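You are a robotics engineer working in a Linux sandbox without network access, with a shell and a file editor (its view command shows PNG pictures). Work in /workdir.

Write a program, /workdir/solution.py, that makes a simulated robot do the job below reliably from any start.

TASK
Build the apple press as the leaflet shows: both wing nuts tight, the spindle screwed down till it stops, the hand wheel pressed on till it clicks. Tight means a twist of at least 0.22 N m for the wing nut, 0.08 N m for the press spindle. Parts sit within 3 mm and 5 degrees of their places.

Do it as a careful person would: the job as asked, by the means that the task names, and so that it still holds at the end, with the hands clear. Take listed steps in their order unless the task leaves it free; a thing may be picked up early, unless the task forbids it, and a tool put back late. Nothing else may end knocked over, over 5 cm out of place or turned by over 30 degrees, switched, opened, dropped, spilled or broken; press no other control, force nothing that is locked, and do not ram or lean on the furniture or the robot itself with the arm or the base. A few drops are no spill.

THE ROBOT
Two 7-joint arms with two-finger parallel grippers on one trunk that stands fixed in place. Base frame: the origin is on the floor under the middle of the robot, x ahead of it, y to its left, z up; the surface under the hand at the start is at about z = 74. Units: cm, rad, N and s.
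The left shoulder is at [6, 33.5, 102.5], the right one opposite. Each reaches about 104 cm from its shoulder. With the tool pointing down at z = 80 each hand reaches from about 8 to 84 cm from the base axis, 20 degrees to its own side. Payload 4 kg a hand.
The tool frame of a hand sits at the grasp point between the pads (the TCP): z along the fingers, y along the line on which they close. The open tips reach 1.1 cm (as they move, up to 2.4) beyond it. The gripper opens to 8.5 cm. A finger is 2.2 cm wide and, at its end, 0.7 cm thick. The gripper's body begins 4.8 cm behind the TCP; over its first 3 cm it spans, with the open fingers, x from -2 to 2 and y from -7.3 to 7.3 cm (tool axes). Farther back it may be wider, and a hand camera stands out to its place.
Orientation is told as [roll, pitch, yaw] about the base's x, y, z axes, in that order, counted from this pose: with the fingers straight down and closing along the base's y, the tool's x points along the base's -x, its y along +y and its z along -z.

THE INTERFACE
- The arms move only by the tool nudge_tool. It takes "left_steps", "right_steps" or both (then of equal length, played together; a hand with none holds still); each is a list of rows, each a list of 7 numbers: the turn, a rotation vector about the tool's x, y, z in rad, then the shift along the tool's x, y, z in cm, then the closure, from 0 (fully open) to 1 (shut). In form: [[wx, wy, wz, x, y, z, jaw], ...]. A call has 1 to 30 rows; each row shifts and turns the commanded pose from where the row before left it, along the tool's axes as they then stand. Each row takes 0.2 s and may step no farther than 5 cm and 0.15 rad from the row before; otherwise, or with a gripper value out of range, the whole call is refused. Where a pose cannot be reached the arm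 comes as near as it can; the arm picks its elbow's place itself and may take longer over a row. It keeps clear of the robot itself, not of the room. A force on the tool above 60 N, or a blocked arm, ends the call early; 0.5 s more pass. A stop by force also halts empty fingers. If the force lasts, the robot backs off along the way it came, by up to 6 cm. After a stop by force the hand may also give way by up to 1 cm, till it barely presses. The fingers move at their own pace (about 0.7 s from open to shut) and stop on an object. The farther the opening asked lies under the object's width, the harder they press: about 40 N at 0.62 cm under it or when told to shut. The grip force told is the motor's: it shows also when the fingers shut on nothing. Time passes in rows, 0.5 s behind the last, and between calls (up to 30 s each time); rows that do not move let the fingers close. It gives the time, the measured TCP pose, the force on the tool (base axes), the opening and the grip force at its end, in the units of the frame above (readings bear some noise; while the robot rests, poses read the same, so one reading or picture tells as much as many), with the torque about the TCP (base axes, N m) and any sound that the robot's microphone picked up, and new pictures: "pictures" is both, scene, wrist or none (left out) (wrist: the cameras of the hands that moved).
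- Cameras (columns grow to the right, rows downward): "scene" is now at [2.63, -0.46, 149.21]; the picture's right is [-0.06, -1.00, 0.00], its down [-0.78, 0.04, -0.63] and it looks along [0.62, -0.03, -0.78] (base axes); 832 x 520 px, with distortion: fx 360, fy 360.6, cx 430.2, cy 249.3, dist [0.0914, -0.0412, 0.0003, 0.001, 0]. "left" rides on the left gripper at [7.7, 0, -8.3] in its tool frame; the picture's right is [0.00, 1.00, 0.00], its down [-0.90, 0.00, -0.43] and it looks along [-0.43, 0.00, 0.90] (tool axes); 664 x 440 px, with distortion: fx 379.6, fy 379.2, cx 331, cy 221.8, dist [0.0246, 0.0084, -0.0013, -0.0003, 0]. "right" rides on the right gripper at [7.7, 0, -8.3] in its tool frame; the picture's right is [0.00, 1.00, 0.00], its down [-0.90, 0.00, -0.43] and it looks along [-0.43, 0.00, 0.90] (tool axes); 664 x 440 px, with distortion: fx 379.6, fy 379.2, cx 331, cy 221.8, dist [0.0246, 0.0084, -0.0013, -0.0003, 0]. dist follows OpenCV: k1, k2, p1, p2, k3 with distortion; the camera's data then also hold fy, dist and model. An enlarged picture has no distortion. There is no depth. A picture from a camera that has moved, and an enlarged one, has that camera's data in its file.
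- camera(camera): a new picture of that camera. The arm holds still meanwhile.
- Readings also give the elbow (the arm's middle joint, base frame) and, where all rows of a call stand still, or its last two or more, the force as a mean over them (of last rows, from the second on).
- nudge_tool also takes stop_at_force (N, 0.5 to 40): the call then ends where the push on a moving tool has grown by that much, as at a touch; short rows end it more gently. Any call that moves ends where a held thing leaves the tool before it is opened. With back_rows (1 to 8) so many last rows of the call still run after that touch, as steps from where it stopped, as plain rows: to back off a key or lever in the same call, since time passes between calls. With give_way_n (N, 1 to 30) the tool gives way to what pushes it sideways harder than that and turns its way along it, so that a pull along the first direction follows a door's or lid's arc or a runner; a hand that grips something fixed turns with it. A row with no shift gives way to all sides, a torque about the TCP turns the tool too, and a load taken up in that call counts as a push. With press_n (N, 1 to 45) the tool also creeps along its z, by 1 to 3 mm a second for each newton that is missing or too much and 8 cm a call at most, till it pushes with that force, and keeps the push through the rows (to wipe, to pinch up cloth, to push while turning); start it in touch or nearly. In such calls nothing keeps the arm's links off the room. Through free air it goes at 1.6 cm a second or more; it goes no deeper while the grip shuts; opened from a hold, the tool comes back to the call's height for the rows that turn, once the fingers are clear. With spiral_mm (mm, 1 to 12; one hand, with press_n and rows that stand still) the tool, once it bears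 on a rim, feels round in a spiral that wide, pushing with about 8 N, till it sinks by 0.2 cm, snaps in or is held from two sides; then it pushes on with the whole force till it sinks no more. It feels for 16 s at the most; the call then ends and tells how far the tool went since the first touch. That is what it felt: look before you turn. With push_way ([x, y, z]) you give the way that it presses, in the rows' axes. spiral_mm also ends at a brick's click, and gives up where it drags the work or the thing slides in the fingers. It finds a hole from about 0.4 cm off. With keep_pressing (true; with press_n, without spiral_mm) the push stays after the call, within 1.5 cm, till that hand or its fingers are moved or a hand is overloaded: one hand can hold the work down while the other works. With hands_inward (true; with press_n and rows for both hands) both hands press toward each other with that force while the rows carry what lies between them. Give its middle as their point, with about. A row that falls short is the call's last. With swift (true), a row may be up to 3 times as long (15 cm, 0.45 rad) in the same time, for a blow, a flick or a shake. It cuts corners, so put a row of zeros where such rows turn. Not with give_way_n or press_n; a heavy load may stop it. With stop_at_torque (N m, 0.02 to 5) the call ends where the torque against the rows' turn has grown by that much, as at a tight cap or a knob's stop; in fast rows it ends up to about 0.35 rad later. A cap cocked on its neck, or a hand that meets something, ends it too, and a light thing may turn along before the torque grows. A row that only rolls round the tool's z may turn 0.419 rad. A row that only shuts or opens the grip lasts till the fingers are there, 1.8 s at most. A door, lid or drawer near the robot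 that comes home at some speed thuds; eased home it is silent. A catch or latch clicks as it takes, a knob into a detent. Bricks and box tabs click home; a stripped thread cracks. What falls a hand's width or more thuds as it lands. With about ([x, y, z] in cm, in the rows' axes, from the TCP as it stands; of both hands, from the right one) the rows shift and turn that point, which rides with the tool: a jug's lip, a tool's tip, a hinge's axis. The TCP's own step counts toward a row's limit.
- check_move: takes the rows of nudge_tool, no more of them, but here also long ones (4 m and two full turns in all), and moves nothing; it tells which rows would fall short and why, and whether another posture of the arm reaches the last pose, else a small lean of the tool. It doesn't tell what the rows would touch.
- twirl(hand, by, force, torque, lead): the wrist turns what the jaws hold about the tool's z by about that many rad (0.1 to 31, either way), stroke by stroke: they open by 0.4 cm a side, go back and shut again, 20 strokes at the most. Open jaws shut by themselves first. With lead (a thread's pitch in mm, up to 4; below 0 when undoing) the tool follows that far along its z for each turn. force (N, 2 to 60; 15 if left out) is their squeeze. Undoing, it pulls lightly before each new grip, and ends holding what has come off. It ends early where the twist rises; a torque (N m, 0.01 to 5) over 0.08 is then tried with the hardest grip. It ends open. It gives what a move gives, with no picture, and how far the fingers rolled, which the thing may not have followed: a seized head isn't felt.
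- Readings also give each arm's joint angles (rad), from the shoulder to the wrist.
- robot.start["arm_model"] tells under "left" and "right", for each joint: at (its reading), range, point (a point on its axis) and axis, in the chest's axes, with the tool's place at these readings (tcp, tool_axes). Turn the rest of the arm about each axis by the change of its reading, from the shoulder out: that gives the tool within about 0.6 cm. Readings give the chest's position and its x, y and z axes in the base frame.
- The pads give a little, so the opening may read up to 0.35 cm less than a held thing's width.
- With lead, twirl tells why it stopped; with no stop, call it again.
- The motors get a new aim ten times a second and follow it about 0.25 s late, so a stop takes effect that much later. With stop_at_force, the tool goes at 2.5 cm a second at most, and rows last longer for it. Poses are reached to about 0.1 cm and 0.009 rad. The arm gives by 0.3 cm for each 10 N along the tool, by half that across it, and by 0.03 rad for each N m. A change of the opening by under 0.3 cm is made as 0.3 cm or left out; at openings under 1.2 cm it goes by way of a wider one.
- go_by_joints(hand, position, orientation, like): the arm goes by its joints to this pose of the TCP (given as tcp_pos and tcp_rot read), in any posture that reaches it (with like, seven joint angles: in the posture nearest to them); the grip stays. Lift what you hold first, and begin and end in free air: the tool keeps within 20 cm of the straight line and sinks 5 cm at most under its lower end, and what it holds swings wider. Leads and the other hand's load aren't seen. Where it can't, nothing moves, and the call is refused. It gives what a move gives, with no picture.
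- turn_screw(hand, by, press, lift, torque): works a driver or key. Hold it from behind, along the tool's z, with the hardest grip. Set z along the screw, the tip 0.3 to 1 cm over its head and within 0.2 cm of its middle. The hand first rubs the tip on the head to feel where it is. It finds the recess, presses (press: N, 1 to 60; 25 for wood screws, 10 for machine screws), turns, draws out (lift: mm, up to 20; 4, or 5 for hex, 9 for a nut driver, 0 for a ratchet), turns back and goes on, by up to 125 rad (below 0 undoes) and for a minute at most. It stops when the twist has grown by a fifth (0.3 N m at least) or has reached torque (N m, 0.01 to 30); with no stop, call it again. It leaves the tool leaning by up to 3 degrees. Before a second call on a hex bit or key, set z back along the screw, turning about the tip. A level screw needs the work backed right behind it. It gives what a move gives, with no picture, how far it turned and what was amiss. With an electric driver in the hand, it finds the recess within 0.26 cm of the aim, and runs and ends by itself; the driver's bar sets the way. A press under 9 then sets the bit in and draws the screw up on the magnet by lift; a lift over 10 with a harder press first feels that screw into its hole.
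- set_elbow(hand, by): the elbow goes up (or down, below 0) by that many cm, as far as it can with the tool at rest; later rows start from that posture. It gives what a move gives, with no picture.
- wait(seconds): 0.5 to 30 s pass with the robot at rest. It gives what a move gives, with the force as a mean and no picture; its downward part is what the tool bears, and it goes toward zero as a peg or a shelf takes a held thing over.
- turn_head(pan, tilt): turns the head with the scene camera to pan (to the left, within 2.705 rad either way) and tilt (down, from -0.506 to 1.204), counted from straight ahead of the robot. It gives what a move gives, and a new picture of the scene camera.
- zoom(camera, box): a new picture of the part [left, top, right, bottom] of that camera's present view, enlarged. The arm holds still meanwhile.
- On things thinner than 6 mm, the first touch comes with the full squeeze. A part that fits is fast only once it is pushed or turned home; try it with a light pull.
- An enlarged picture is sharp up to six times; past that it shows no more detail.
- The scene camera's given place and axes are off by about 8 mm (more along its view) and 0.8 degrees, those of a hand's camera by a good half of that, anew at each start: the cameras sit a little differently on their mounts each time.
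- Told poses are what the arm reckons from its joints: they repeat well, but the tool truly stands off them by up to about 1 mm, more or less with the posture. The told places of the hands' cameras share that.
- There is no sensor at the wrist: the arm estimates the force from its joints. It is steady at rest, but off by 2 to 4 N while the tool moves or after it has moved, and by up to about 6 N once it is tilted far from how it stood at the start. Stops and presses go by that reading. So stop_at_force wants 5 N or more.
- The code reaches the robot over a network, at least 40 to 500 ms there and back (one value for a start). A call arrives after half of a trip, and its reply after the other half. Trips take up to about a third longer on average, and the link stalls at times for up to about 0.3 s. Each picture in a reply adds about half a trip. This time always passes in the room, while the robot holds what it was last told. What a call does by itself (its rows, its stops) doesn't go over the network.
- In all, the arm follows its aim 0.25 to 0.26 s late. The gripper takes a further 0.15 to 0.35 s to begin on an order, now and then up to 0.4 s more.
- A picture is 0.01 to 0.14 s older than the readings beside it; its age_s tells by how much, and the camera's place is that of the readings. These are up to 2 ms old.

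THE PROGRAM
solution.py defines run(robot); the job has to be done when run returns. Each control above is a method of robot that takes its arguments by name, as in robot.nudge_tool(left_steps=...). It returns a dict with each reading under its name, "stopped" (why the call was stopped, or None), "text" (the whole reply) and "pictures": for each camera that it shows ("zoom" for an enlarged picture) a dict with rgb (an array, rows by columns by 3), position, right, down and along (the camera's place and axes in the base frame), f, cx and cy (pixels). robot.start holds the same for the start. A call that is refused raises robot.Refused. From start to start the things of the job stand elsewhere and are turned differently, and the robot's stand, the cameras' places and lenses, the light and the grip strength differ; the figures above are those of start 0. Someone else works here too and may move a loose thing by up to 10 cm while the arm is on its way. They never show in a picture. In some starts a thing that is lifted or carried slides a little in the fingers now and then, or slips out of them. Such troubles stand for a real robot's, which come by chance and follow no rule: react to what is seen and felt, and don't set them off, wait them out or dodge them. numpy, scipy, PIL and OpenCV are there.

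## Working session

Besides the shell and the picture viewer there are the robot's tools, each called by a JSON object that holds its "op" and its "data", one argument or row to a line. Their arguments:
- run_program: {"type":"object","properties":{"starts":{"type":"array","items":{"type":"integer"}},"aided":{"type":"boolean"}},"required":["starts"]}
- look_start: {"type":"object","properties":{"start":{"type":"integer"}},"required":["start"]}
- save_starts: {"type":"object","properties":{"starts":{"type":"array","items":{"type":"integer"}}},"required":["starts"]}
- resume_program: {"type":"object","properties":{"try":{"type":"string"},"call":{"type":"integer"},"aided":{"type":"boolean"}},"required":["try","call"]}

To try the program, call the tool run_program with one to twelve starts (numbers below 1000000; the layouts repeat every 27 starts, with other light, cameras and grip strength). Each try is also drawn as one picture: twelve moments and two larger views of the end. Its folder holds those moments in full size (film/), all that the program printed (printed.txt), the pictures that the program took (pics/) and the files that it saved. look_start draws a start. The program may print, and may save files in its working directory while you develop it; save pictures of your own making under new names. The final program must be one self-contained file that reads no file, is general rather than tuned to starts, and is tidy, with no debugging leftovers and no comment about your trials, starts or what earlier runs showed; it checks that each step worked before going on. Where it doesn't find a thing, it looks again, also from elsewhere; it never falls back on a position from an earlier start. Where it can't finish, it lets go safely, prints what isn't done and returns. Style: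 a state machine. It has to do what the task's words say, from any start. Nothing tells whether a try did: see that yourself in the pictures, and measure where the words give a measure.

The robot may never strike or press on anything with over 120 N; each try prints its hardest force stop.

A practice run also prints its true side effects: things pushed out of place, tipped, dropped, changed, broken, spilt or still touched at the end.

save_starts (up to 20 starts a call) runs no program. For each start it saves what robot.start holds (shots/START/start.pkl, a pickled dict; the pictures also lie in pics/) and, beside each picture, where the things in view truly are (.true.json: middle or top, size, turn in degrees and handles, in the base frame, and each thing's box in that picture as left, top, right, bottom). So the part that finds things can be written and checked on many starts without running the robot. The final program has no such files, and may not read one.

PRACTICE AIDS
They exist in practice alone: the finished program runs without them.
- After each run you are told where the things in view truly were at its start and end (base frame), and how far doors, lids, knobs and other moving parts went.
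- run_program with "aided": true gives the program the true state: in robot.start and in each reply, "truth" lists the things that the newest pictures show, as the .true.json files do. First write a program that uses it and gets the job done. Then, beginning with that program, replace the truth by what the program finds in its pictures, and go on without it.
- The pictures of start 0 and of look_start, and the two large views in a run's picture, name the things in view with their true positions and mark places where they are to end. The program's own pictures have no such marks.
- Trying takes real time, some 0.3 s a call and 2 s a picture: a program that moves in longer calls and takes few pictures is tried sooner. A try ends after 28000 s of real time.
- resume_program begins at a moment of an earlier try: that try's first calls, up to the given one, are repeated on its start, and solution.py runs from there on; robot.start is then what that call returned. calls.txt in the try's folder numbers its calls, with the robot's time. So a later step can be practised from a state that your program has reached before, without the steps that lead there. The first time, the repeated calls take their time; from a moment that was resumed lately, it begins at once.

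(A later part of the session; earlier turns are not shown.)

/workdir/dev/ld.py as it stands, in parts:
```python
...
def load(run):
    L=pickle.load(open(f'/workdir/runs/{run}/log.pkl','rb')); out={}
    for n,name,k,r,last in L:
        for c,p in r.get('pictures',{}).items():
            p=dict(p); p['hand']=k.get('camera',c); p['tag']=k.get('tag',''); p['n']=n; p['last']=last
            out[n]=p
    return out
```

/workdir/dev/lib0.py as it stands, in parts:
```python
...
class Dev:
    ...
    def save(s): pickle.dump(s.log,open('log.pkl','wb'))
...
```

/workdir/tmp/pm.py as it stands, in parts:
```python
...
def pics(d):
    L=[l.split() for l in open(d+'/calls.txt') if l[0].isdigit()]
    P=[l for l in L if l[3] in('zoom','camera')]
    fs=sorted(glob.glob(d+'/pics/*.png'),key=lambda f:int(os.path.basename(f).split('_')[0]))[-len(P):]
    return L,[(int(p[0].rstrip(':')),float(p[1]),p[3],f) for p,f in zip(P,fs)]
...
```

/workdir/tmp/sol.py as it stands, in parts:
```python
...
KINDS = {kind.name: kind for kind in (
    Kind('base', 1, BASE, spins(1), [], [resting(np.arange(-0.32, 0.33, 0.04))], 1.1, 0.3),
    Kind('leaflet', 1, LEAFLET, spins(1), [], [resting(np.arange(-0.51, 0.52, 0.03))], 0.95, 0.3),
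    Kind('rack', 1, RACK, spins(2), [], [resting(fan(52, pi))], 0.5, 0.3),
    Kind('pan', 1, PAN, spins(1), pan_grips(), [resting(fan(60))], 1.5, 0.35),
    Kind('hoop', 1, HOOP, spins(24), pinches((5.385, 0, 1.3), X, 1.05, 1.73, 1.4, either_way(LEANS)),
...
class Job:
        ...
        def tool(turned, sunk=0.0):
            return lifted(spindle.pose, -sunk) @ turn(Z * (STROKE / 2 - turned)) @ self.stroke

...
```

View /workdir/tmp/a.png

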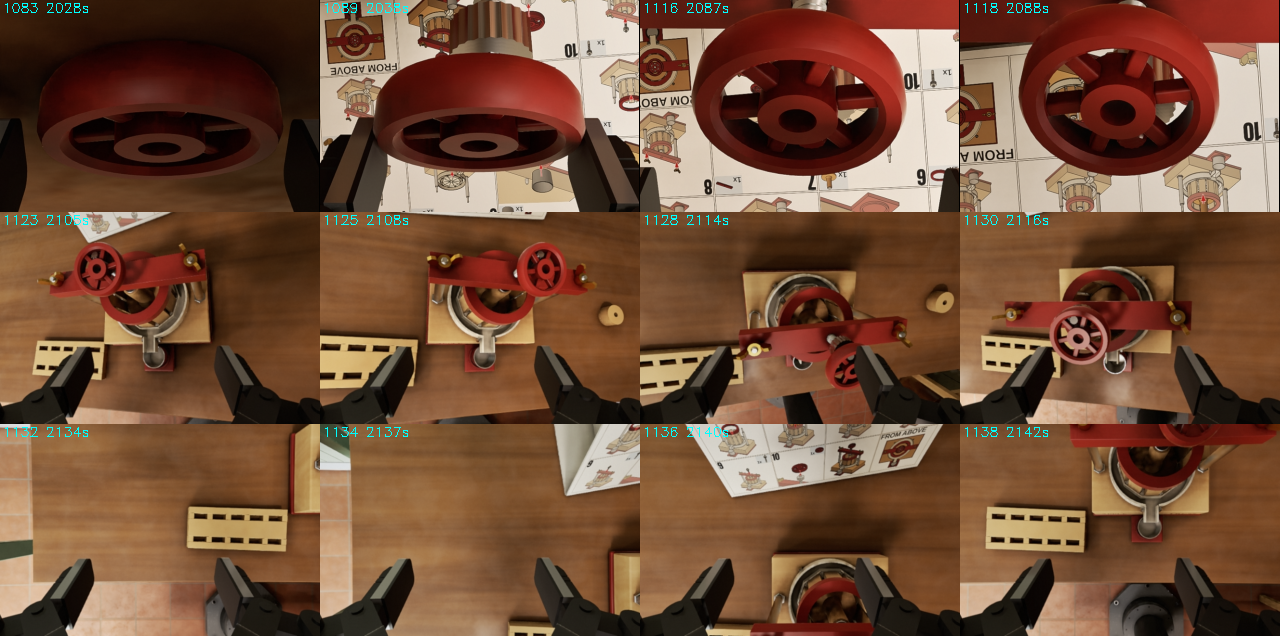

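```bash
cd /workdir && cat tmp/probe.py; cat build.py; cat src/40_arm.py | sed -n 1,170p; cat src/50_hand.py
```

```text
def run(robot):
    from PIL import Image
    start = dict(robot.start)
    reply = robot.wait(seconds=0.5)
    robot.start.update({k: v for k, v in reply.items() if k != 'pictures'})
    if 'arm_model' not in robot.start:
        robot.start['arm_model'] = {side: {'point': [[6.0, sign * 33.5, 0], [6.0, sign * 33.5, 0.0]]}
                                    for side, sign in (('left', 1), ('right', -1))}
    bench = Bench(robot)
    B = flat(72.5, 0, TABLE)
    bench.things = [Thing(KINDS['base'], B), Thing(KINDS['beam'], B @ shift(Z * SHOULDER)),
                    Thing(KINDS['wheel'], B @ shift(Z * (SCREWED + COLLAR + 0.5))),
                    *[Thing(KINDS['nut'], B @ shift((*at, BEAM_TOP))) for at in POSTS]]
    hand, pose = plan_pointing(bench.hands, apply(B, Z * (SCREWED + COLLAR + HUB)), 0.0, HOVER)
    hand.opening = 0.0
    pose = pose @ turn(Z * pi / 2)
    bench.go(hand, pose)
    for name, at in (('wheel', pose), ('nut stud', shift((0, hand.sign * 10.1, STUD_TOP - SCREWED - COLLAR - HUB)) @ pose)):
        hand.slide(lifted(at, pose[2, 3] + 2 - at[2, 3]), 1.0)
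        hand.slide(at, 0.5)
        for _ in range(2):
            hand.follow(line(at, lifted(at, -HOVER - 1.0), 0.08), stop_at_force=6)
            print(name, 'touched at', round(hand.pose[2, 3] - at[2, 3] + HOVER, 2), 'from its expected height')
            hand.slide(at, 0.5)
        hand.slide(lifted(at, pose[2, 3] + 2 - at[2, 3]), 1.0)
    hand.opening = FULL_GAP
    target = apply(B, Z * 23)
    look = hand.looking(target + (-17, 0, 8), target)
    hand.slide(lifted(hand.aim, 5), 1.0)
    hand.follow(hand.arc(hand.aim, lifted(look, 8))); hand.slide(look, 1.0)
    Image.fromarray(hand.photograph(grown(apply(B, [(0, 0, 19), (0, 0, 27)]), 4))['rgb']).save('side.png')
"""python3 build.py [dev files...] [X.snap] [--lib|--final] -> solution.py (dev hook unless --final); tmp/sol.py for import"""
import sys,glob,base64,zlib
args=[a for a in sys.argv[1:] if not a.startswith('--')]
src=''.join(open(f).read() for f in sorted(glob.glob('/workdir/src/*.py')))
open('/workdir/tmp/sol.py','w').write(src)
def piece(f): return '_SNAP=globals().get("_SNAP",[])+[%r]\n'%base64.b64encode(zlib.compress(open(f,'rb').read())) if f.endswith('.snap') else open(f).read()
if '--lib' not in sys.argv:
    out=src if '--final' in sys.argv else src+''.join('\n\n'+piece(f) for f in args)+'\n\n'+open('/workdir/dev/hook.py').read()
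    open('/workdir/solution.py','w').write(out)


# ------------------------------------------------------------------------- hands and arms

FULL_GAP = 8.5
PAD = 1.1
CAMERA = frame(np.array([[0, 1, 0], [-0.9027, 0, -0.4302], [-0.4302, 0, 0.9027]]).T, (7.7, 0, -8.3))
PICTURE = np.array([664, 440])


def tip(gap):
    """How far the finger tips reach beyond the TCP at an opening."""
    return sqrt(5.75 ** 2 - (3.7 - (FULL_GAP - gap) / 2) ** 2) - 3.3


@lru_cache(maxsize=None)
def hand_solids(gap):
    """The fingers, their links and the body of a gripper, in the tool's frame."""
    side, end = gap / 2, tip(gap)
    inner, outer = (side + 0.75, end - 4.55), (side + 2.6, end - 5.2)
    elbow = (5.6 + 0.085 * gap, -6.8 - 0.26 * gap)
    fingers = [box((-PAD, PAD), (side, side + 0.74), (end - 3.75, end)),
               box((-0.75, 0.75), (side + 0.7, side + 1.44), (end - 4.3, end - 0.7))]
    links = [bar((1.27, -8.2), inner, 3.9, 1.2), bar(inner, outer, 2.0, 1.2), bar(outer, elbow, 2.7, 1.3)]
    body = [box((-1.9, 1.9), (-2.4, 2.4), (-7.0, -5.0)), box((-1.9, 1.9), (-4.3, 4.3), (-10.2, -7.0)),
            box((-5.4, -3.0), (-1.5, 1.5), (-12.5, -8.4))]
    return both_sides(fingers), both_sides(links) + body


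@lru_cache(maxsize=None)
def hand_balls(gap):
    """Balls that cover a hand and its wrist, each grown by the room it should be given."""
    fingers, links = hand_solids(gap)
    wrist = np.array([*[(0, 0, -z, 4.5) for z in (12.5, 14.0)], *[(0, 0, -z, 5.2) for z in (16.5, 19, 22, 25, 28)],
                      (0, 0, -31, 7.5), (8.2, 0, -10, 2.7), (5.5, 0, -11, 2.7),
                      *[(6, y, -17, 3.2) for y in (-3, 0, 3)]])
    return [(np.vstack([solid.surface(0.56) for solid in fingers]), 0.0),
            (np.vstack([solid.surface(1.0) for solid in links]), 0.2), (wrist[:, :3], wrist[:, 3])]


def hand_room(pose, gap, obstacles, enough):
    for points, radii in hand_balls(round(min(max(gap, 0), FULL_GAP), 1)):
        enough = obstacles.room(apply(pose, points), radii, enough)
    return enough


def finger_strips(inner, outer, root, end):
    """The pale strips on the sides of the fingers, which the hand's own camera sees."""
    edges, pale, dark, x = [], [], [], 1.0
    for side in (-1, 1):
        def lengthwise(y):
            return stroke((x, side * y, root + 0.1), (x, side * y, end - 0.6), 0.1)

        edges += [lengthwise(inner), lengthwise(outer)]
        edges += [stroke((x, side * (inner + 0.08), z), (x, side * (outer - 0.08), z), 0.04) for z in (root, end)]
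        pale += [lengthwise(inner + 0.1), lengthwise(outer - 0.1)]
        dark += [lengthwise(inner - 0.08)]
    return Shape([], edges, marks=[('light', 3.0, np.vstack(pale)), ('light', -3.0, np.vstack(dark))])


STRIPS = {FULL_GAP: finger_strips(4.47, 4.99, -2.52, 0.93),
          FULL_GAP / 2: finger_strips(2.335, 2.855, -1.38, 2.07),
          0.0: finger_strips(0.06, 0.575, -1.20, 2.25)}


def calibrate_camera(sightings, tool):
    """The correction of a hand camera's pose that puts the fingers where its pictures show them."""
    camera = sightings[0][0].pose
    in_camera = inverse(camera) @ tool
    sightings = [(view, Shape([], [moved(shape.edges, in_camera)],
                              marks=[(tint, weight, apply(in_camera, points)) for tint, weight, points in shape.marks]))
                 for view, shape in sightings]
    axes = camera[:3, :3].T
    shifts, turns = np.c_[axes, 0 * axes], np.c_[0 * axes, axes]
    pose = camera
    for freedoms, counts, blur in ((shifts * [[1.5], [1.5], [2.4]], (15, 10, 10), 0.06),
                                   (np.r_[shifts * [[0.12], [0.24], [0.3]], turns[2:] * 0.03], (4, 4, 4, 4), 0.02)):
        pose = displace(pose, next(scan(sightings, pose, freedoms, counts, blur, tinted=True)) @ freedoms)
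    match = fit(sightings, pose, np.r_[shifts * 0.4, turns * 0.01], (0.1, 0.07, 0.05, 0.04, 0.03, 0.03))
    return inverse(match.pose) @ camera, match.support


def zyz(matrices, flip):
    """Angles about z, y and z that make up rotations; flip picks the other of the two answers."""
    first = np.arctan2(flip * matrices[:, 1, 2], flip * matrices[:, 0, 2])
    last = np.arctan2(flip * matrices[:, 2, 1], -flip * matrices[:, 2, 0])
    return first, flip * np.arccos(np.clip(matrices[:, 2, 2], -1, 1)), last


class Limb:
    """The geometry of an arm: a ball joint at the shoulder, an elbow and a ball joint at the wrist."""
    UPPER, FORE, HAND = 42.08, 31.43, 30.95
    LONGEST = 72.4
    SWIVELS = np.array([0.0, -0.4, 0.4, 0.8])

    def __init__(self, side, start):
        joints = np.array(start['arm_model'][side]['point'])
        self.sign = 1 if side == 'left' else -1
        self.shoulder = apply(frame(np.array(start['chest axes']).T, start['chest position']),
                              (*joints[0, :2], joints[1, 2]))

    def wrist(self, pose):
        return pose[..., :3, 3] - self.HAND * pose[..., :3, 2]

    def postures(self, poses):
        """The easiest joint angles for each pose, and their strain, which is endless out of reach."""
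        count = len(self.SWIVELS)
        poses = np.repeat(np.reshape(poses, (-1, 4, 4)), count, 0)
        swivel = np.tile(self.SWIVELS, len(poses) // count)[:, None]
        wrist = self.wrist(poses)
        length = np.linalg.norm(wrist - self.shoulder, axis=1)
        span, out = np.clip(length, 15, 73.4)[:, None], unit(wrist - self.shoulder)
        up = unit(Z - out * out[:, 2:])
        bulge = up * np.cos(swivel) - self.sign * np.cross(out, up) * np.sin(swivel)
        near = (self.UPPER ** 2 + span ** 2 - self.FORE ** 2) / (2 * span)
        upper = unit(out * near + bulge * np.sqrt(self.UPPER ** 2 - near ** 2))
        fore, hinge = unit(out * span - upper * self.UPPER), np.cross(bulge, out)
        shoulder, elbow = (np.stack([np.cross(hinge, bone), hinge, bone], -1) for bone in (upper, fore))
        q1, q2, q3 = zyz(shoulder, np.where(shoulder[:, 2, 0] < 0, 1, -1))
        q4 = np.arccos(np.clip((upper * fore).sum(1), -1, 1))
        hand = elbow.transpose(0, 2, 1) @ poses[:, :3, :3] * [-1, -1, 1]
        q5, q6, q7 = zyz(hand, np.where(hand[:, 0, 2] > -0.25, 1, -1))
        joints = np.c_[-q1 * self.sign, q2, q3 * self.sign, q4, q5 * self.sign, q6, q7 * self.sign]

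        def over(value, easy, hard):
            return np.where(value > hard, np.inf, (np.maximum(value - easy, 0) / (hard - easy)) ** 2)

        strain = (1.5 * over(length, 66, self.LONGEST) + over(-length, -40, -28) + over(-wrist[:, 0], -32, -24)
                  + over(np.abs(q5), 1.3, 2.4) + over(np.abs(q6), 1.7, 1.97) + 2 * over(np.abs(q7), 1.6, 2.8)
                  + over(-np.abs(q6), -0.6, -0.2) + 0.3 * (swivel[:, 0] - 0.1) ** 2).reshape(-1, count)
        best = np.arange(len(strain)), strain.argmin(1)
        return joints.reshape(-1, count, 7)[best], strain[best]

    def strain(self, poses):
        return self.postures(poses)[1]

    def room(self, pose, gap, obstacles, enough=2.0):
        """The room round the hand and round the forearm, wherever the elbow is likely to be."""
        wrist, enough = self.wrist(pose), hand_room(pose, gap, obstacles, enough)
        return obstacles.room(wrist + np.outer((6, 12, 18), unit(self.shoulder + 15 * Z - wrist)), (7, 8, 9), enough)

    def polar(self, pose):
        """A pose as the wrist's bearing, range and height, and the hand's lean and roll from there."""
        offset = self.wrist(pose) - self.shoulder
        bearing = atan2(offset[1], offset[0])
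        hand = turn(-Z * bearing) @ pose
        lean = unit(np.cross(-Z, hand[:3, 2])) * acos(np.clip(-hand[2, 2], -1, 1))
        return np.array([bearing, hypot(*offset[:2]), offset[2], *lean[:2], yaw_of(turn(-lean) @ hand)])

    def from_polar(self, values):
        bearing, extent, height, *lean, roll = values
        hand = turn(Z * bearing) @ turn((*lean, 0)) @ turn(Z * (roll + pi)) @ DOWN
        return shift(self.shoulder + extent * heading(bearing) + height * Z + self.HAND * hand[:3, 2]) @ hand

    def raised(self, pose, height):
        """The pose lifted, and drawn in as far as the arm's length asks."""
        values = self.polar(pose)
        values[2] += height
        values[1] = min(values[1], sqrt(max((self.LONGEST - 1) ** 2 - values[2] ** 2, 900)))
        return self.from_polar(values)

    def arc(self, a, b):
        """Poses after a, up to b, on a way that keeps the joints within their ranges."""
        start, end = self.polar(a), self.polar(b)
        poses = [self.from_polar(values) for values in np.linspace(start, end, 9)]
        count = ceil(8 * max(max(distance(*pair) / 4.0, angle(*pair) / 0.13) for pair in zip(poses, poses[1:])))
        return [self.from_polar(values) for values in np.linspace(start, end, max(count, 1) + 1)[1:]]


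class Hand(Limb):
    """One arm of the robot: its readings, its moves and its camera."""

    def __init__(self, robot, side):
        super().__init__(side, robot.start)
        self.robot, self.side = robot, side
        self.correction, self.mount, self.ground = np.eye(4), CAMERA, None
        self.opening, self.clicked = FULL_GAP, False
        self.load, self.in_hand, self.held_gap = None, np.eye(4), 0.0
        self.read(robot.start)
        self.aim, self.settled = self.pose, 1

    def read(self, reply):
        def value(name):
            return np.array(reply[f'{self.side}_{name}'], float)

        self.pose = frame(Rotation.from_euler('xyz', value('tcp_rot')).as_matrix(), value('tcp_pos')) @ DOWN
        self.gap, self.torque, self.joints = float(value('finger_gap')), value('torque'), value('joint angles')
        self.clicked = self.clicked or any(sound in reply['text'] for sound in ('snap', 'click'))
        if self.load:
            self.load.pose = self.pose @ self.in_hand

    def rows(self, poses):
        """The steps through the poses. The robot rounds them, so each makes up for the one before."""
        rows, reached = [], self.aim
        for pose in poses:
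            step = inverse(reached) @ pose
            turned, shifted = turn_between(np.eye(4), step).round(4), step[:3, 3].round(2)
            rows.append([*turned.tolist(), *shifted.tolist(), 1 - self.opening / FULL_GAP])
            reached = reached @ shift(shifted) @ turn(turned)
        return rows

    def follow(self, poses, **options):
        """Moves through the poses, one to a row. Tells whether it got to the end."""
        for end in range((len(poses) - 1) % 30 + 1, len(poses) + 1, 30):
            part = poses[max(end - 30, 0):end]
            reply = self.robot.nudge_tool(**{f'{self.side}_steps': self.rows(part)}, **options)
            self.read(reply)
            lost = bool(reply['stopped']) or distance(self.pose, part[-1]) > 1.2 or angle(self.pose, part[-1]) > 0.08
            self.settled = 1 if lost or 'press_n' in options else min(self.settled + 1, 4)
            self.aim = blend(part[-1], self.pose, 0 if options and self.settled > 1 else 1 / self.settled)
            if lost:
                return False
        return True

    def slide(self, pose, step=2.0, **options):
        return self.follow(line(self.aim, pose, step, min(0.12, step / 10)), **options)

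    def roll(self, by, step, **options):
        """Turns about the tool's z; forward is the way that tightens."""
        count = max(1, ceil(abs(by) / step))
        return self.follow([self.aim @ turn(Z * by * k / count) for k in range(1, count + 1)], **options)

    def wound(self):
        """How far the last joint is turned forward from its middle."""
        return self.sign * self.joints[6]

    def twist(self):
        """The torque against tightening, read at rest."""
        self.follow([self.aim] * 2)
        return self.torque[2]

    def drift(self):
        """How far the joints have strayed from the easiest posture for the hand's pose."""
        return np.abs(self.joints - self.postures(self.pose)[0][0]).max()

    def swing(self, pose):
        """Goes by the joints, to end in an easy posture."""
        joints = self.postures(pose)[0][0]
        orientation = Rotation.from_matrix((pose @ DOWN)[:3, :3]).as_euler('xyz')
        try:
            self.read(self.robot.go_by_joints(hand=self.side, position=pose[:3, 3].tolist(),
                                              orientation=orientation.tolist(), like=joints.tolist()))
        except self.robot.Refused:
            return False
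        self.aim, self.settled = self.pose, 1
        return distance(self.pose, pose) < 1.0

    def open_to(self, gap):
        self.opening = float(np.clip(gap, 0, FULL_GAP))
        self.follow([self.aim] * 2)

    def holds(self):
        """Tells whether the load is still between the fingers."""
        return bool(self.load) and self.gap > min(self.held_gap - 0.2, self.opening + 0.3)

    def solids(self):
        fingers, links = hand_solids(round(min(max(self.gap - 0.3, 0), FULL_GAP), 1))
        return [solid.moved(self.pose) for solid in fingers + links]

    def photograph(self, points=None):
        """A picture of the hand's camera, enlarged so that it just holds the points, if there are any."""
        if points is not None:
            local = apply(inverse(self.pose @ self.mount), points)
            pixels = np.clip(PICTURE / 2 + 380 * local[:, :2] / np.maximum(local[:, 2:], 1), 0, PICTURE)
            half = PICTURE / 2 * max(1 / 6, ((np.ptp(pixels, axis=0) + 8) / PICTURE).max())
            if half[0] < 0.42 * PICTURE[0]:
                middle = np.clip((pixels.min(0) + pixels.max(0)) / 2, half, PICTURE - half)
                window = np.rint([*(middle - half), *(middle + half)]).astype(int).tolist()
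                return self.robot.zoom(camera=self.side, box=window)['pictures']['zoom']
        return self.robot.camera(camera=self.side)['pictures'][self.side]

    def view(self, points=None):
        return View(self.photograph(points), self.correction, self.solids(), self.ground)

    def calibrate(self):
        """Finds how the camera really sits on the hand, from the fingers at three openings."""
        self.mount, sightings = CAMERA, []
        for gap, strips in reversed(STRIPS.items()):
            self.open_to(gap)
            corners = list(itertools.product((-0.4, 2.8), (-gap / 2 - 2, gap / 2 + 2), (tip(gap) - 4, tip(gap) + 1)))
            sightings.append((View(self.photograph(apply(self.pose, corners)), np.eye(4)), strips))
        self.correction, support = calibrate_camera(sightings, self.pose)
        self.mount = inverse(self.pose) @ sightings[0][0].pose @ self.correction
        return support > 0.45

    def looking(self, eye, target, roll=0.0):
        """The pose that puts the camera at eye, looking at target, on the hand's far side but for roll."""
        along = unit(np.subtract(target, eye))
        right = unit(np.cross(along, heading(roll) + Z * 0.01))
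        return frame(np.c_[right, np.cross(along, right), along], eye) @ inverse(self.mount)

    def parking(self, ahead=62.0):
        spot = np.array([ahead, self.sign * 52, TABLE])
        return self.looking(spot + 48 * Z, spot, self.sign * 0.3)
```

```bash
cd /workdir && cat > solution.py <<'E'
import numpy as np
from PIL import Image
from scipy.spatial.transform import Rotation
def run(robot):
    def show(tag, r):
        print(tag, r['right_tcp_pos'], r['right_tcp_rot'], 'F', r['right_contact_force'], 'T', r['right_torque'], 'gap', r['right_finger_gap'], r.get('stopped'), [s for s in ('snap','click','thud') if s in r['text']])
    show('start', robot.start)
    r = robot.wait(seconds=0.5); show('wait', r)
    R = Rotation.from_euler('xyz', r['right_tcp_rot']).as_matrix() @ np.diag([-1, 1, -1.])
    down = (-R[2]).tolist()
    p = robot.zoom(camera='right', box=[200, 120, 464, 295])['pictures']['zoom']; Image.fromarray(p['rgb']).save('p0.png')
    sc = robot.camera(camera='scene')['pictures']['scene']
    d = np.array([67.5, 10, 98]) - sc['position']
    u = sc['cx'] + sc['f'] * d @ sc['right'] / (d @ sc['along']); v = sc['cy'] + sc['f'] * d @ sc['down'] / (d @ sc['along'])
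    box = [int(u - 60), int(v - 38), int(u + 60), int(v + 38)]
    Image.fromarray(robot.zoom(camera='scene', box=box)['pictures']['zoom']['rgb']).save('s0.png')
    for f in (5, 10, 15, 25, 35, 45):
        r = robot.nudge_tool(right_steps=[[0, 0, 0, 0, 0, 0, 1 - 4.7 / 8.5]] * 8, press_n=f, push_way=down); show(f'press {f}', r)
    Image.fromarray(robot.zoom(camera='scene', box=box)['pictures']['zoom']['rgb']).save('s1.png')
    p = robot.zoom(camera='right', box=[200, 120, 464, 295])['pictures']['zoom']; Image.fromarray(p['rgb']).save('p1.png')
E
python3 - <<'E'
import sys; sys.path[:0]=['/workdir/tmp']
from pm import *
L,P=pics('/workdir/runs/035_start148')
for c,t,k,f in P:
    if c in (900,902,924,930,977,983,1030,1036):
        j=json.load(open(f[:-3]+'json')); print(c,j.get('position'),j.get('along'))
E
```

```text
900 [68.34, 6.49, 110.25] [-0.0092, 0.0538, -0.9985]
902 [70.97, 11.08, 110.15] [-0.0562, -0.0177, -0.9983]
924 [82.42, -29.75, 87.34] [0.0316, -0.0347, -0.9989]
930 [69.77, 11.38, 113.98] [0.0438, 0.0221, -0.9988]
977 [80.44, -27.91, 87.67] [0.126, 0.2176, -0.9679]
983 [66.73, 9.45, 114.26] [0.2573, 0.0045, -0.9663]
1030 [77.86, -27.23, 87.34] [0.4304, -0.1132, -0.8955]
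1036 [64.17, 9.66, 113.79] [0.4517, -0.0009, -0.8921]
```

{"op": "resume_program", "data": {
  "try": "035_start148",
  "call": 932
}}

```text
start 148: the program ran to its end; ended at 1782 s after 12 calls; force stops 0; side effects: ap beam is still touched; ap wheel is still touched; picture: runs/036_start148/film.png
truly, at the start (base frame, cm): steel juice cup middle [58.3, -27.5, 75.8], turned -136.0 degrees; juice pan middle [72.2, -14.1, 75.3], turned -92.0 degrees; basket stave middle [53.0, 42.3, 79.1], turned -92.0 degrees; basket stave middle [52.9, 38.3, 79.1], turned -92.0 degrees; basket stave middle [52.7, 34.3, 79.1], turned -92.0 degrees; basket stave middle [52.6, 30.3, 79.1], turned -92.0 degrees; basket stave middle [52.4, 26.3, 79.1], turned -92.0 degrees; basket stave middle [58.0, 42.1, 79.1], turned -92.0 degrees; basket stave middle [57.9, 38.1, 79.1], turned -92.0 degrees; basket stave middle [57.7, 34.1, 79.1], turned -92.0 degrees; basket stave middle [57.6, 30.1, 79.1], turned -92.0 degrees; basket stave middle [57.4, 26.1, 79.1], turned -92.0 degrees; basket hoop middle [71.1, 35.7, 74.9], turned 92.0 degrees; pressing plate middle [74.6, 54.8, 78.3], turned -111.0 degrees; cross beam middle [48.4, -16.0, 75.0], turned -93.0 degrees; wing nut middle [70.9, -37.7, 74.7], turned 64.0 degrees
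truly, at the end (base frame, cm): steel juice cup middle [55.8, 10.0, 77.0], turned -91.0 degrees; juice pan middle [66.0, 10.1, 80.9], turned -90.0 degrees; basket stave middle [71.6, 7.1, 84.5], turned -126.0 degrees; basket stave middle [65.8, 5.2, 84.5], turned 162.0 degrees; basket stave middle [63.2, 13.2, 84.5], turned -126.0 degrees; basket stave middle [62.2, 10.1, 84.5], turned -89.0 degrees; basket stave middle [63.3, 7.1, 84.5], turned -53.0 degrees; basket stave middle [69.0, 5.2, 84.5], turned -162.0 degrees; basket stave middle [69.0, 15.1, 84.5], turned 163.0 degrees; basket stave middle [71.6, 13.2, 84.5], turned -54.0 degrees; basket stave middle [65.8, 15.1, 84.5], turned 18.0 degrees; basket stave middle [72.6, 10.2, 84.5], turned -90.0 degrees; basket hoop middle [67.5, 10.2, 88.5], turned 65.0 degrees; pressing plate middle [67.2, 10.2, 85.9], turned -173.0 degrees; cross beam middle [67.4, 10.0, 93.4], turned -89.0 degrees; wing nut middle [67.4, 20.1, 95.5], turned 103.0 degrees
start [66.63, 9.64, 102.26] [-0.002, 0.475, -2.616] F [-0.7, -1.2, -0.4] T [0.16, -0.06, 0.04] gap 5.88 stopped in row 9 (right hand): the force on the tool changed by as much as was asked; the commanded pose now lies on the row's line, as far along as the tool got []
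wait [66.63, 9.63, 102.27] [0.003, 0.463, -2.614] F [-1.2, -0.9, -0.4] T [0.05, -0.16, -0.04] gap 5.88 None []
press 5 [66.63, 9.63, 102.26] [0.001, 0.47, -2.615] F [-2.5, -2.0, 4.3] T [0.06, -0.16, -0.04] gap 5.88 None []
press 10 [66.62, 9.63, 102.25] [0.002, 0.476, -2.614] F [-3.9, -3.0, 9.2] T [0.05, -0.19, -0.05] gap 5.88 None []
press 15 [66.61, 9.62, 102.24] [0.003, 0.48, -2.613] F [-4.4, -3.3, 14.1] T [0.01, -0.14, -0.06] gap 5.88 None []
press 25 [66.67, 9.66, 100.89] [0.004, 0.483, -2.613] F [-6.0, -4.8, 19.9] T [0.1, -0.02, 0.05] gap 5.88 None []
press 35 [66.51, 9.56, 96.6] [0.009, 0.482, -2.612] F [-9.6, -7.4, 18.8] T [-0.03, -0.28, 0.05] gap 5.76 None []
press 45 [66.62, 9.47, 96.48] [0.045, 0.503, -2.606] F [-4.6, -1.4, 3.4] T [-0.05, -0.04, -0.06] gap 5.76 stopped in row 8 (right hand): the arm was blocked (hand on something outside); the commanded pose is now the measured one []
```

```bash
cd /workdir && cp tmp/final_033.py solution.py && python3 build.py --lib && python3 - <<'E'
import sys; sys.path[:0]=['/workdir/tmp']
from sol import *
for g in KINDS['wheel'].grips[::2]: print(g.tool[:3,3].round(2), np.degrees(np.arccos(-g.tool[2,2])).round())
from PIL import Image
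ims=[np.array(Image.open(f'runs/036_start148/{n}.png').convert('RGB').resize((640,420))) for n in ('p0','s0','p1','s1')]
Image.fromarray(np.vstack([np.hstack(ims[:2]),np.hstack(ims[2:])])).save('tmp/a.png')
E
```

```text
[0.   0.   2.15] 0.0
[0.   0.35 2.28] 8.0
[0.   0.19 2.37] 15.0
[0.   0.02 2.42] 22.0
[ 0.   -0.14  2.44] 28.0
[ 0.   -0.31  2.43] 34.0
[ 0.   -0.48  2.4 ] 40.0
[ 0.   -0.64  2.34] 46.0
[ 0.   -0.8   2.26] 52.0
```

View /workdir/tmp/a.png

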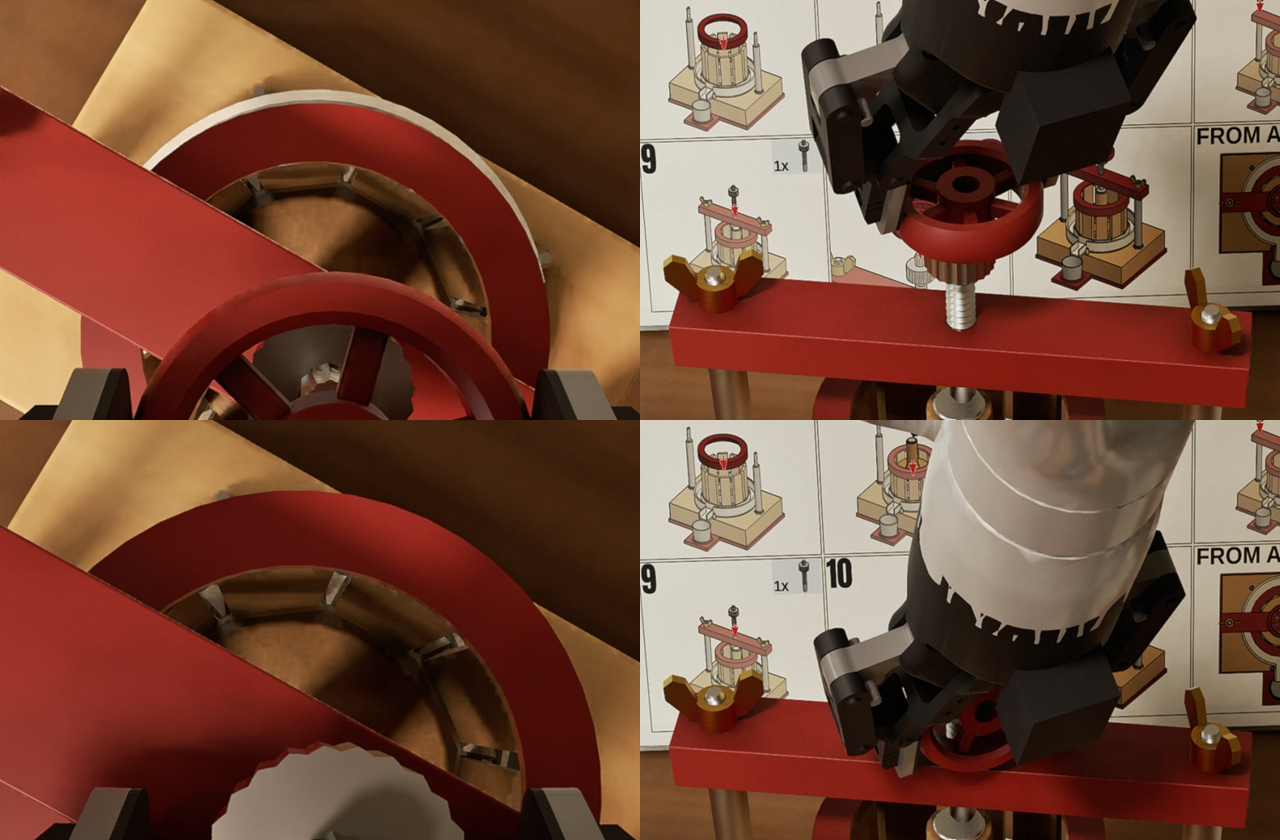

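```bash
cd /workdir && cat dev/hook.py dev/rv.py dev/brief.py; python3 build.py
```

```text
# ---- dev hook (not part of the final program)
import pickle as _pk, traceback as _tb, time as _tm, os as _os, base64 as _b64, zlib as _zl, types as _ty
_LOG=open('log.txt','w'); _REC=[]; _STATE={'clock':0,'n':0,'truth':None,'stop':None}; _os.makedirs('dbg',exist_ok=True)
_G=globals()
def note(*a):
    with np.printoptions(precision=3,suppress=True,linewidth=200):
        print('[%d %.0f]'%(_STATE['n'],_STATE['clock']),*[('%.3f'%x if isinstance(x,float) else x) for x in a],file=_LOG,flush=True)
class _Proxy:
    def __init__(s,r): s._r=r; s.start=r.start; s.Refused=r.Refused
    def __getattr__(s,name):
        f=getattr(s._r,name)
        def call(**k):
            _STATE['n']+=1
            if len(_REC)>_G.get('_MOST',1500): raise RuntimeError('too many calls')
            try: r=f(**k)
            except s.Refused as e:
                _REC.append((name,k,('refused',str(e)))); note('REFUSED',name,e); raise
            _STATE['clock']=r.get('clock',_STATE['clock']); _STATE['truth']=r.get('truth',_STATE['truth'])
            q=dict(r); q['pictures']={c:{**p,'rgb':None} for c,p in r.get('pictures',{}).items()}
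            _REC.append((name,k,q))
            extra=[l for l in r['text'].split('\n') if l and not l.startswith(('clock','left_','right_','chest','head pan','every row','truth','picture','hardest press','stops so far')) and 'joints allow' not in l]
            if r['stopped'] or (extra and name not in('zoom','camera')):
                h='left' if 'left_steps' in k or k.get('hand')=='left' else 'right'
                note('  <%s>'%name,'|'.join(extra).replace('the force on the tool changed by as much as was asked','FORCE').replace("; the commanded pose now lies on the row's line, as far along as the tool got",'')[:300],'F',np.array(r.get(h+'_contact_force',0)),'T',np.array(r.get(h+'_torque',0)))
            return r
        return call
def _named():
    d={}
    for k,kind in KINDS.items():
        d[id(kind)]=('kind',k); d[id(kind.shape)]=('shape',k)
        for i,r in enumerate(kind.rests): d[id(r)]=('rest',k,i)
    for i,s in enumerate(STEPS): d[id(s)]=('step',i)
    return d
def _freeze(o,memo,named):
    if id(o) in named: return ('@named',named[id(o)])
    if isinstance(o,_Proxy): return ('@robot',)
    if isinstance(o,_ty.MethodType): return ('@method',_freeze(o.__self__,memo,named),o.__name__)
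    if isinstance(o,tuple) and hasattr(o,'_fields'): return ('@nt',type(o).__name__,{k:_freeze(v,memo,named) for k,v in o._asdict().items()})
    if type(o) in (list,tuple,set): return ('@'+type(o).__name__,[_freeze(v,memo,named) for v in o])
    if isinstance(o,dict): return ('@dict',type(o).__name__,[(_freeze(k,memo,named),_freeze(v,memo,named)) for k,v in o.items()])
    if isinstance(o,Exception): return ('@trouble',str(o),_freeze(getattr(o,'doubt',None),memo,named))
    if _G.get(type(o).__name__) is type(o) and hasattr(o,'__dict__'):
        if type(o).__name__ in('View','Chart'): return None
        if id(o) not in memo: memo[id(o)]=None; memo[id(o)]=(type(o).__name__,{k:_freeze(v,memo,named) for k,v in o.__dict__.items()})
        return ('@obj',id(o))
    return o
def _thaw(f,memo,live,robot):
    if not isinstance(f,tuple): return f
    t=lambda x:_thaw(x,memo,live,robot); k=f[0]
    if k=='@named':
        n=f[1]; return STEPS[n[1]] if n[0]=='step' else KINDS[n[1]] if n[0]=='kind' else KINDS[n[1]].shape if n[0]=='shape' else KINDS[n[1]].rests[n[2]]
    if k=='@robot': return robot
    if k=='@trouble': return Trouble(f[1],t(f[2]))
    if k=='@method': return getattr(t(f[1]),f[2])
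    if k=='@nt':
        c=_G[f[1]]; return c(**{**dict.fromkeys(c._fields),**{a:t(b) for a,b in f[2].items() if a in c._fields}})
    if k in('@list','@tuple','@set'): return {'@list':list,'@tuple':tuple,'@set':set}[k](t(v) for v in f[1])
    if k=='@dict': return (dict if f[1]=='dict' else _G[f[1]])({t(a):t(b) for a,b in f[2]})
    if f[1] not in live:
        c,d=memo[f[1]]; live[f[1]]=o=object.__new__(_G[c]); o.__dict__.update({a:t(b) for a,b in d.items()})
        if c=='Job' and 'number' in d: _upgrade(o)
        if c=='Job' and 'detours' not in d: o.detours=Counter()
        if c=='Job' and 'shifts' not in d: o.shifts=Counter(); o.turns=Counter(); o.offsets={}; o.reviewed=bool(o.reviews)
    return live[f[1]]
def _upgrade(j):
    j.step=STEPS[min(j.number,len(STEPS)-1)]; j.setbacks=Counter(); j.reviews=0; j.aside={}; base=j.bench.named('base')
    for t in j.bench.things:
        t.step=min((q for q in STEPS[:j.number+1] if q.part==t.name),key=lambda q:t.shape.apart(t.pose,base[0].pose@q.offset),default=None) if t.__dict__.pop('built') else None
        t.done=bool(t.step) and t is not j.__dict__.get('seated')
    del j.number
_vinit=View.__init__
def _view_init(s,picture,*a,**k): _vinit(s,picture,*a,**k); s.rgb=picture['rgb']; s.n=_STATE['n']
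View.__init__=_view_init
def _delta(a,b): return 'd',(b[:3,3]-a[:3,3]),'deg',np.degrees(turn_between(a,b)).round(1)
_match=Bench.match
def _dev_match(s,views,thing,freedoms,pose=None,shape=None):
    m=_match(s,views,thing,freedoms,pose,shape); note('   match',thing.name,'sup %.2f n %d'%(m.support,m.count),*_delta(thing.pose if pose is None else pose,m.pose),'col %.2f'%m.colour)
    for v in views:
        if not hasattr(v,'dbg'): v.dbg=v.rgb.copy(); v.best={}
        if v.best.get(id(thing),-1)>m.support: continue
        if id(thing) in v.best: v.dbg=v.rgb.copy()
        v.best[id(thing)]=m.support
        for u in v.project(v.outline(shape or thing.shape,m.pose,s.solids(thing))[0]): cv2.circle(v.dbg,(int(u[0]*16),int(u[1]*16)),12,(0,255,255) if not thing.step and thing.name!='base' else (0,255,0),-1,cv2.LINE_AA,4)
        cv2.imwrite('dbg/%04d.jpg'%v.n,v.dbg[...,::-1])
    return m
Bench.match=_dev_match
_find=Bench.find
def _dev_find(s,chart,kind,*a,**k):
    t=_find(s,chart,kind,*a,**k); note('   find',kind.name,None if t is None else (t[:3,3],round(np.degrees(yaw_of(t))),t[2,:3])); return t
Bench.find=_dev_find
_hunt=Bench.hunt
def _dev_hunt(s,chart,thing,seats):
    b=_hunt(s,chart,thing,seats); t=b and b.pose
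    if t is None: note('   hunt',thing.name,None); return t
    c=apply(t,(thing.shape.skin.min(0)+thing.shape.skin.max(0))/2); q=_STATE['truth'] and min(_STATE['truth'],key=lambda q:np.linalg.norm(q['centre']-c))
    note('   hunt',thing.name,c,'tilt %.0f'%np.degrees(acos(min(1,t[2,2]))),*(('truth',q['name'],q['centre']-c,'tilt',q['tilt']) if q else ()),"SEAT" if b.carrier else ""); return b
Bench.hunt=_dev_hunt
_read=Hand.read
def _dev_read(s,r): _read(s,r); s.squeeze=float(r[s.side+'_grip_force']); s.force=np.array(r[s.side+'_contact_force'],float)
Hand.read=_dev_read
_swing=Hand.swing
def _dev_swing(s,pose): d=s.drift(); r=_swing(s,pose); note('   swing',s.side,'drift %.2f -> %.2f'%(d,s.drift()),r); return r
Hand.swing=_dev_swing
def _lean(T): return round(np.degrees(acos(min(1,-T[2,2]))))
_twist=Hand.twist
def _dev_twist(s): t=_twist(s); note('     twist',float(t),'F',s.force,'sq',s.squeeze,'q6 %.2f q7 %.2f'%(s.joints[5],s.wound())); return t
Hand.twist=_dev_twist
def _wrap_state(name):
    f=getattr(Job,name)
    def g(s):
        memo={}; top=_freeze(s,memo,_named()); _pk.dump((top,memo,_STATE['n'],name),open('dbg/%04d_%s.snap'%(_STATE['n'],name),'wb'))
        p=getattr(s,'plan',None); t=_tm.process_time()
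        if name=='approach': note('== PLAN',STEPS.index(s.step),p.thing.name,p.thing.pose[:3,3],p.hand.side,'w %.1f cost %.1f'%(p.grip.width,p.cost),'lean',_lean(p.thing.pose@p.grip.tool),_lean(p.goal.anchor.pose@p.offset@p.grip.tool),'' if p.goal.final else 'STAGE')
        if name in('search','survey','recover','review','centre','drag','finish'): note('>>',name)
        if _STATE['stop'] and _STATE['stop'](s,name): note('dev stop'); return None
        nominal=p and p.thing.pose
        try: r=f(s)
        except Trouble as e: note('!! TROUBLE in',name,':',e); raise
        extra=()
        if name=='review': extra=[x for t,o in s.offsets.items() for x in (t.name,o[:2])]
        if name=='advance' and s.turns[s.thing]: extra=('turns',float(s.turns[s.thing]))
        if p and name=='grasp': extra=('gap',p.hand.gap,'sq',p.hand.squeeze,'F',p.hand.force)
        if p and name=='insert': extra=_delta(p.goal.anchor.pose@p.offset,p.thing.pose)
        if name.startswith('reach') and s.hand: extra=(s.hand.side,'lean',_lean(s.hand.aim))
        if name.startswith(('turn','press')): extra=(s.strokes,'at',apply(inverse(s.bench.named('base')[0].pose),s.thing.pose[:3,3]))
        if p and name=='inspect' and _STATE['truth']:
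            c=apply(p.thing.pose,(p.thing.shape.skin.min(0)+p.thing.shape.skin.max(0))/2); q=min(_STATE['truth'],key=lambda q:np.linalg.norm(q['centre']-c)); note('   truth',q['name'],q['centre']-c,q['yaw'],'tilt',q['tilt'],q['foot_top_z'])
        if extra or _tm.process_time()-t>8: note('  ',name,*extra,'cpu %.0f'%(_tm.process_time()-t))
        return r
    g.__name__=name; setattr(Job,name,g)
for _n in ('prepare','survey','choose','approach','grasp','carry','align','insert','reach_nut','turn_nut','reach_spindle','turn_spindle','press_wheel','advance','release','inspect','search','recover','review','centre','drag','finish'):
    if hasattr(Job,_n): _wrap_state(_n)
if '_STOP' in _G: _STATE['stop']=_STOP
_run=run
def run(robot):
    try:
        P=_Proxy(robot)
        if '_SNAP' in _G:
            cands=[]
            for z in _SNAP:
                top,memo,n,name=_pk.loads(_zl.decompress(_b64.b64decode(z))); job=_thaw(top,memo,{},P); job.state=getattr(job,name)
                cands.append((sum(np.linalg.norm(h.pose[:3,3]-robot.start[h.side+'_tcp_pos']) for h in job.bench.hands if h.side+'_tcp_pos' in robot.start),n,job))
            e,_STATE['n'],job=min(cands,key=lambda c:c[0]); note('resume, off',e)
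            _G.get('_resume',lambda j:j.run())(job)
        else: _run(P)
    except Exception as e: note(_tb.format_exc() if not isinstance(e,Trouble) else 'END'); print('DEV CRASH',repr(e)[:200])
    finally:
        note('cpu',_tm.process_time()); st=dict(robot.start); st['pictures']={}
        _pk.dump((st,_REC),open('rec.pkl','wb'))
"""Views of a run: R=Run('011_start10'); R.view(n); R.job(n)"""
from sv import *
import sol,os,types
from PIL import Image
_h=open('/workdir/dev/hook.py').read(); _G=sol.__dict__; _ty=types
exec(_h[_h.index('def _thaw'):_h.index('_vinit=')])
Hand.clicked=False; Job.stalls=0; Thing.lost=False; Thing.decoys=[]; Thing.step=None
class Run:
    def __init__(s,name):
        s.d=glob.glob(f'/workdir/runs/{name}*')[0]; s.start,s.rec=pickle.load(open(s.d+'/rec.pkl','rb'))
        s.snaps=sorted(glob.glob(s.d+'/dbg/*.snap'),key=lambda f:(int(os.path.basename(f)[:4]),os.path.getmtime(f))); s.n0=int(open(s.d+'/log.txt').readline()[1:].split()[0]) if 'resume' in open(s.d+'/log.txt').readline() else 0
        fs=sorted(glob.glob(s.d+'/pics/*.png'),key=lambda f:int(os.path.basename(f).split('_')[0])); ns=[s.n0+1+i for i,c in enumerate(s.rec) if c[0] in('zoom','camera')]
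        s.pics=dict(zip(ns[::-1],fs[::-1]))
    def job(s,n,name=''):
        f=(s.snaps[:1]+[f for f in s.snaps if int(os.path.basename(f)[:4])<=n and name in os.path.basename(f)])[-1]; top,memo,_,_=pickle.load(open(f,'rb')); return _thaw(top,memo,{},None)
    def call(s,n): return s.rec[n-1-s.n0]
    def hand(s,n,side=None):
        name,k,r=s.call(n); side=side or k.get('camera') or k.get('hand') or ('left' if 'left_steps' in k else 'right')
        while side+'_tcp_rot' not in r: n-=1; r=s.call(n)[2] if n>s.n0 else s.start
        j=s.job(max(n,36)); h=j.bench.hands[side=='right']; h.load=None; h.read(r); return h
    def view(s,n):
        name,k,r=s.call(n); p=dict(list(r['pictures'].values())[0]); h=s.hand(n)
        p['rgb']=np.array(Image.open(s.pics[n]).convert('RGB'))
        v=View(p,h.correction,h.solids(),h.ground); v.rgb=p['rgb']; v.hand=h; return v
def show(ims,cols=2,scale=1.0): print('shown'); montage(ims,'/workdir/tmp/a.png',cols,None,scale)
def states(R,name,kind=None):
    for f in R.snaps:
        if '_'+name in f:
            n=int(os.path.basename(f)[:4]); j=R.job(n,name)
            if j.plan and (kind is None or j.plan.thing.name in kind): yield n,j
def centre(th,T): return apply(T,(th.shape.skin.min(0)+th.shape.skin.max(0))/2)
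def truth(R,n,c):
    t=R.call(n)[2].get('truth'); return t and min(t,key=lambda q:np.linalg.norm(q['centre']-c))
import sys,glob,re
# one line per move; python3 dev/brief.py NNN[_startS] [from call] [to call]
lo,hi=[int(a) for a in sys.argv[2:4]]+[0,10**6][len(sys.argv[2:4]):]
for d in sorted(glob.glob('/workdir/runs/%s*'%sys.argv[1])):
    print('#',d.split('/')[-1]); line=''; best={}
    for l in open(d+'/log.txt'):
        l=re.sub(' +',' ',l.strip()).replace('[ ','[').replace(' ]',']'); l=re.sub(r'(\d\.\d\d)\d',r'\1',l); n=l.split(']')[0][1:].split(' ')[0]; t=l.split('] ',1)[-1]
        if n.isdigit() and not lo<=int(n)<=hi: continue
        if t.startswith('== PLAN'): print(line); w=t.split(); line='%s %s%s %s'%(n,w[3][:3],'*' if 'STAGE' in t else '',[x for x in w if x in('left','right')][0][0].upper())+'/'.join(t.split('lean ')[1].split()[:2]); fast=0
        elif t.startswith('match'):
            w=t.split()
            if not globals().get('fast'): line+=' %s%s'%(w[1][0],w[3][1:])
        elif t.startswith('reach'): fast=1; line+=' {'+' '.join(t.split()[1:4])+'}'
        elif t.startswith('turn'): line+=' %.2f'%float(t.split(']')[0].split()[-1])
        elif t.startswith('twist') or t.startswith('<nudge_tool> hardest press'): pass
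        elif t.startswith('truth'): line+=' T'+t[t.index('['):t.index(']')+1]+'t'+t.split('tilt ')[1].split()[0]
        elif t.startswith('insert d'): line+=' i%.2f'%float(t.split(']')[0].split()[-1])
        elif t.startswith('swing'): line+=' ~'+t.split()[3]
        elif t.startswith(('find','grasp','insert','survey','cpu','choose','END','>> recover')) or 'FORCE' in t and 'heard' not in t: pass
        elif 'torque' in t: line+=' tq'
        elif 'held thing left' in t and globals().get('fast'): line+=' hl'
        else: line+=' |'+n+' '+t.replace('; the commanded pose is now the measured one','')[:130]
    print(line)
```

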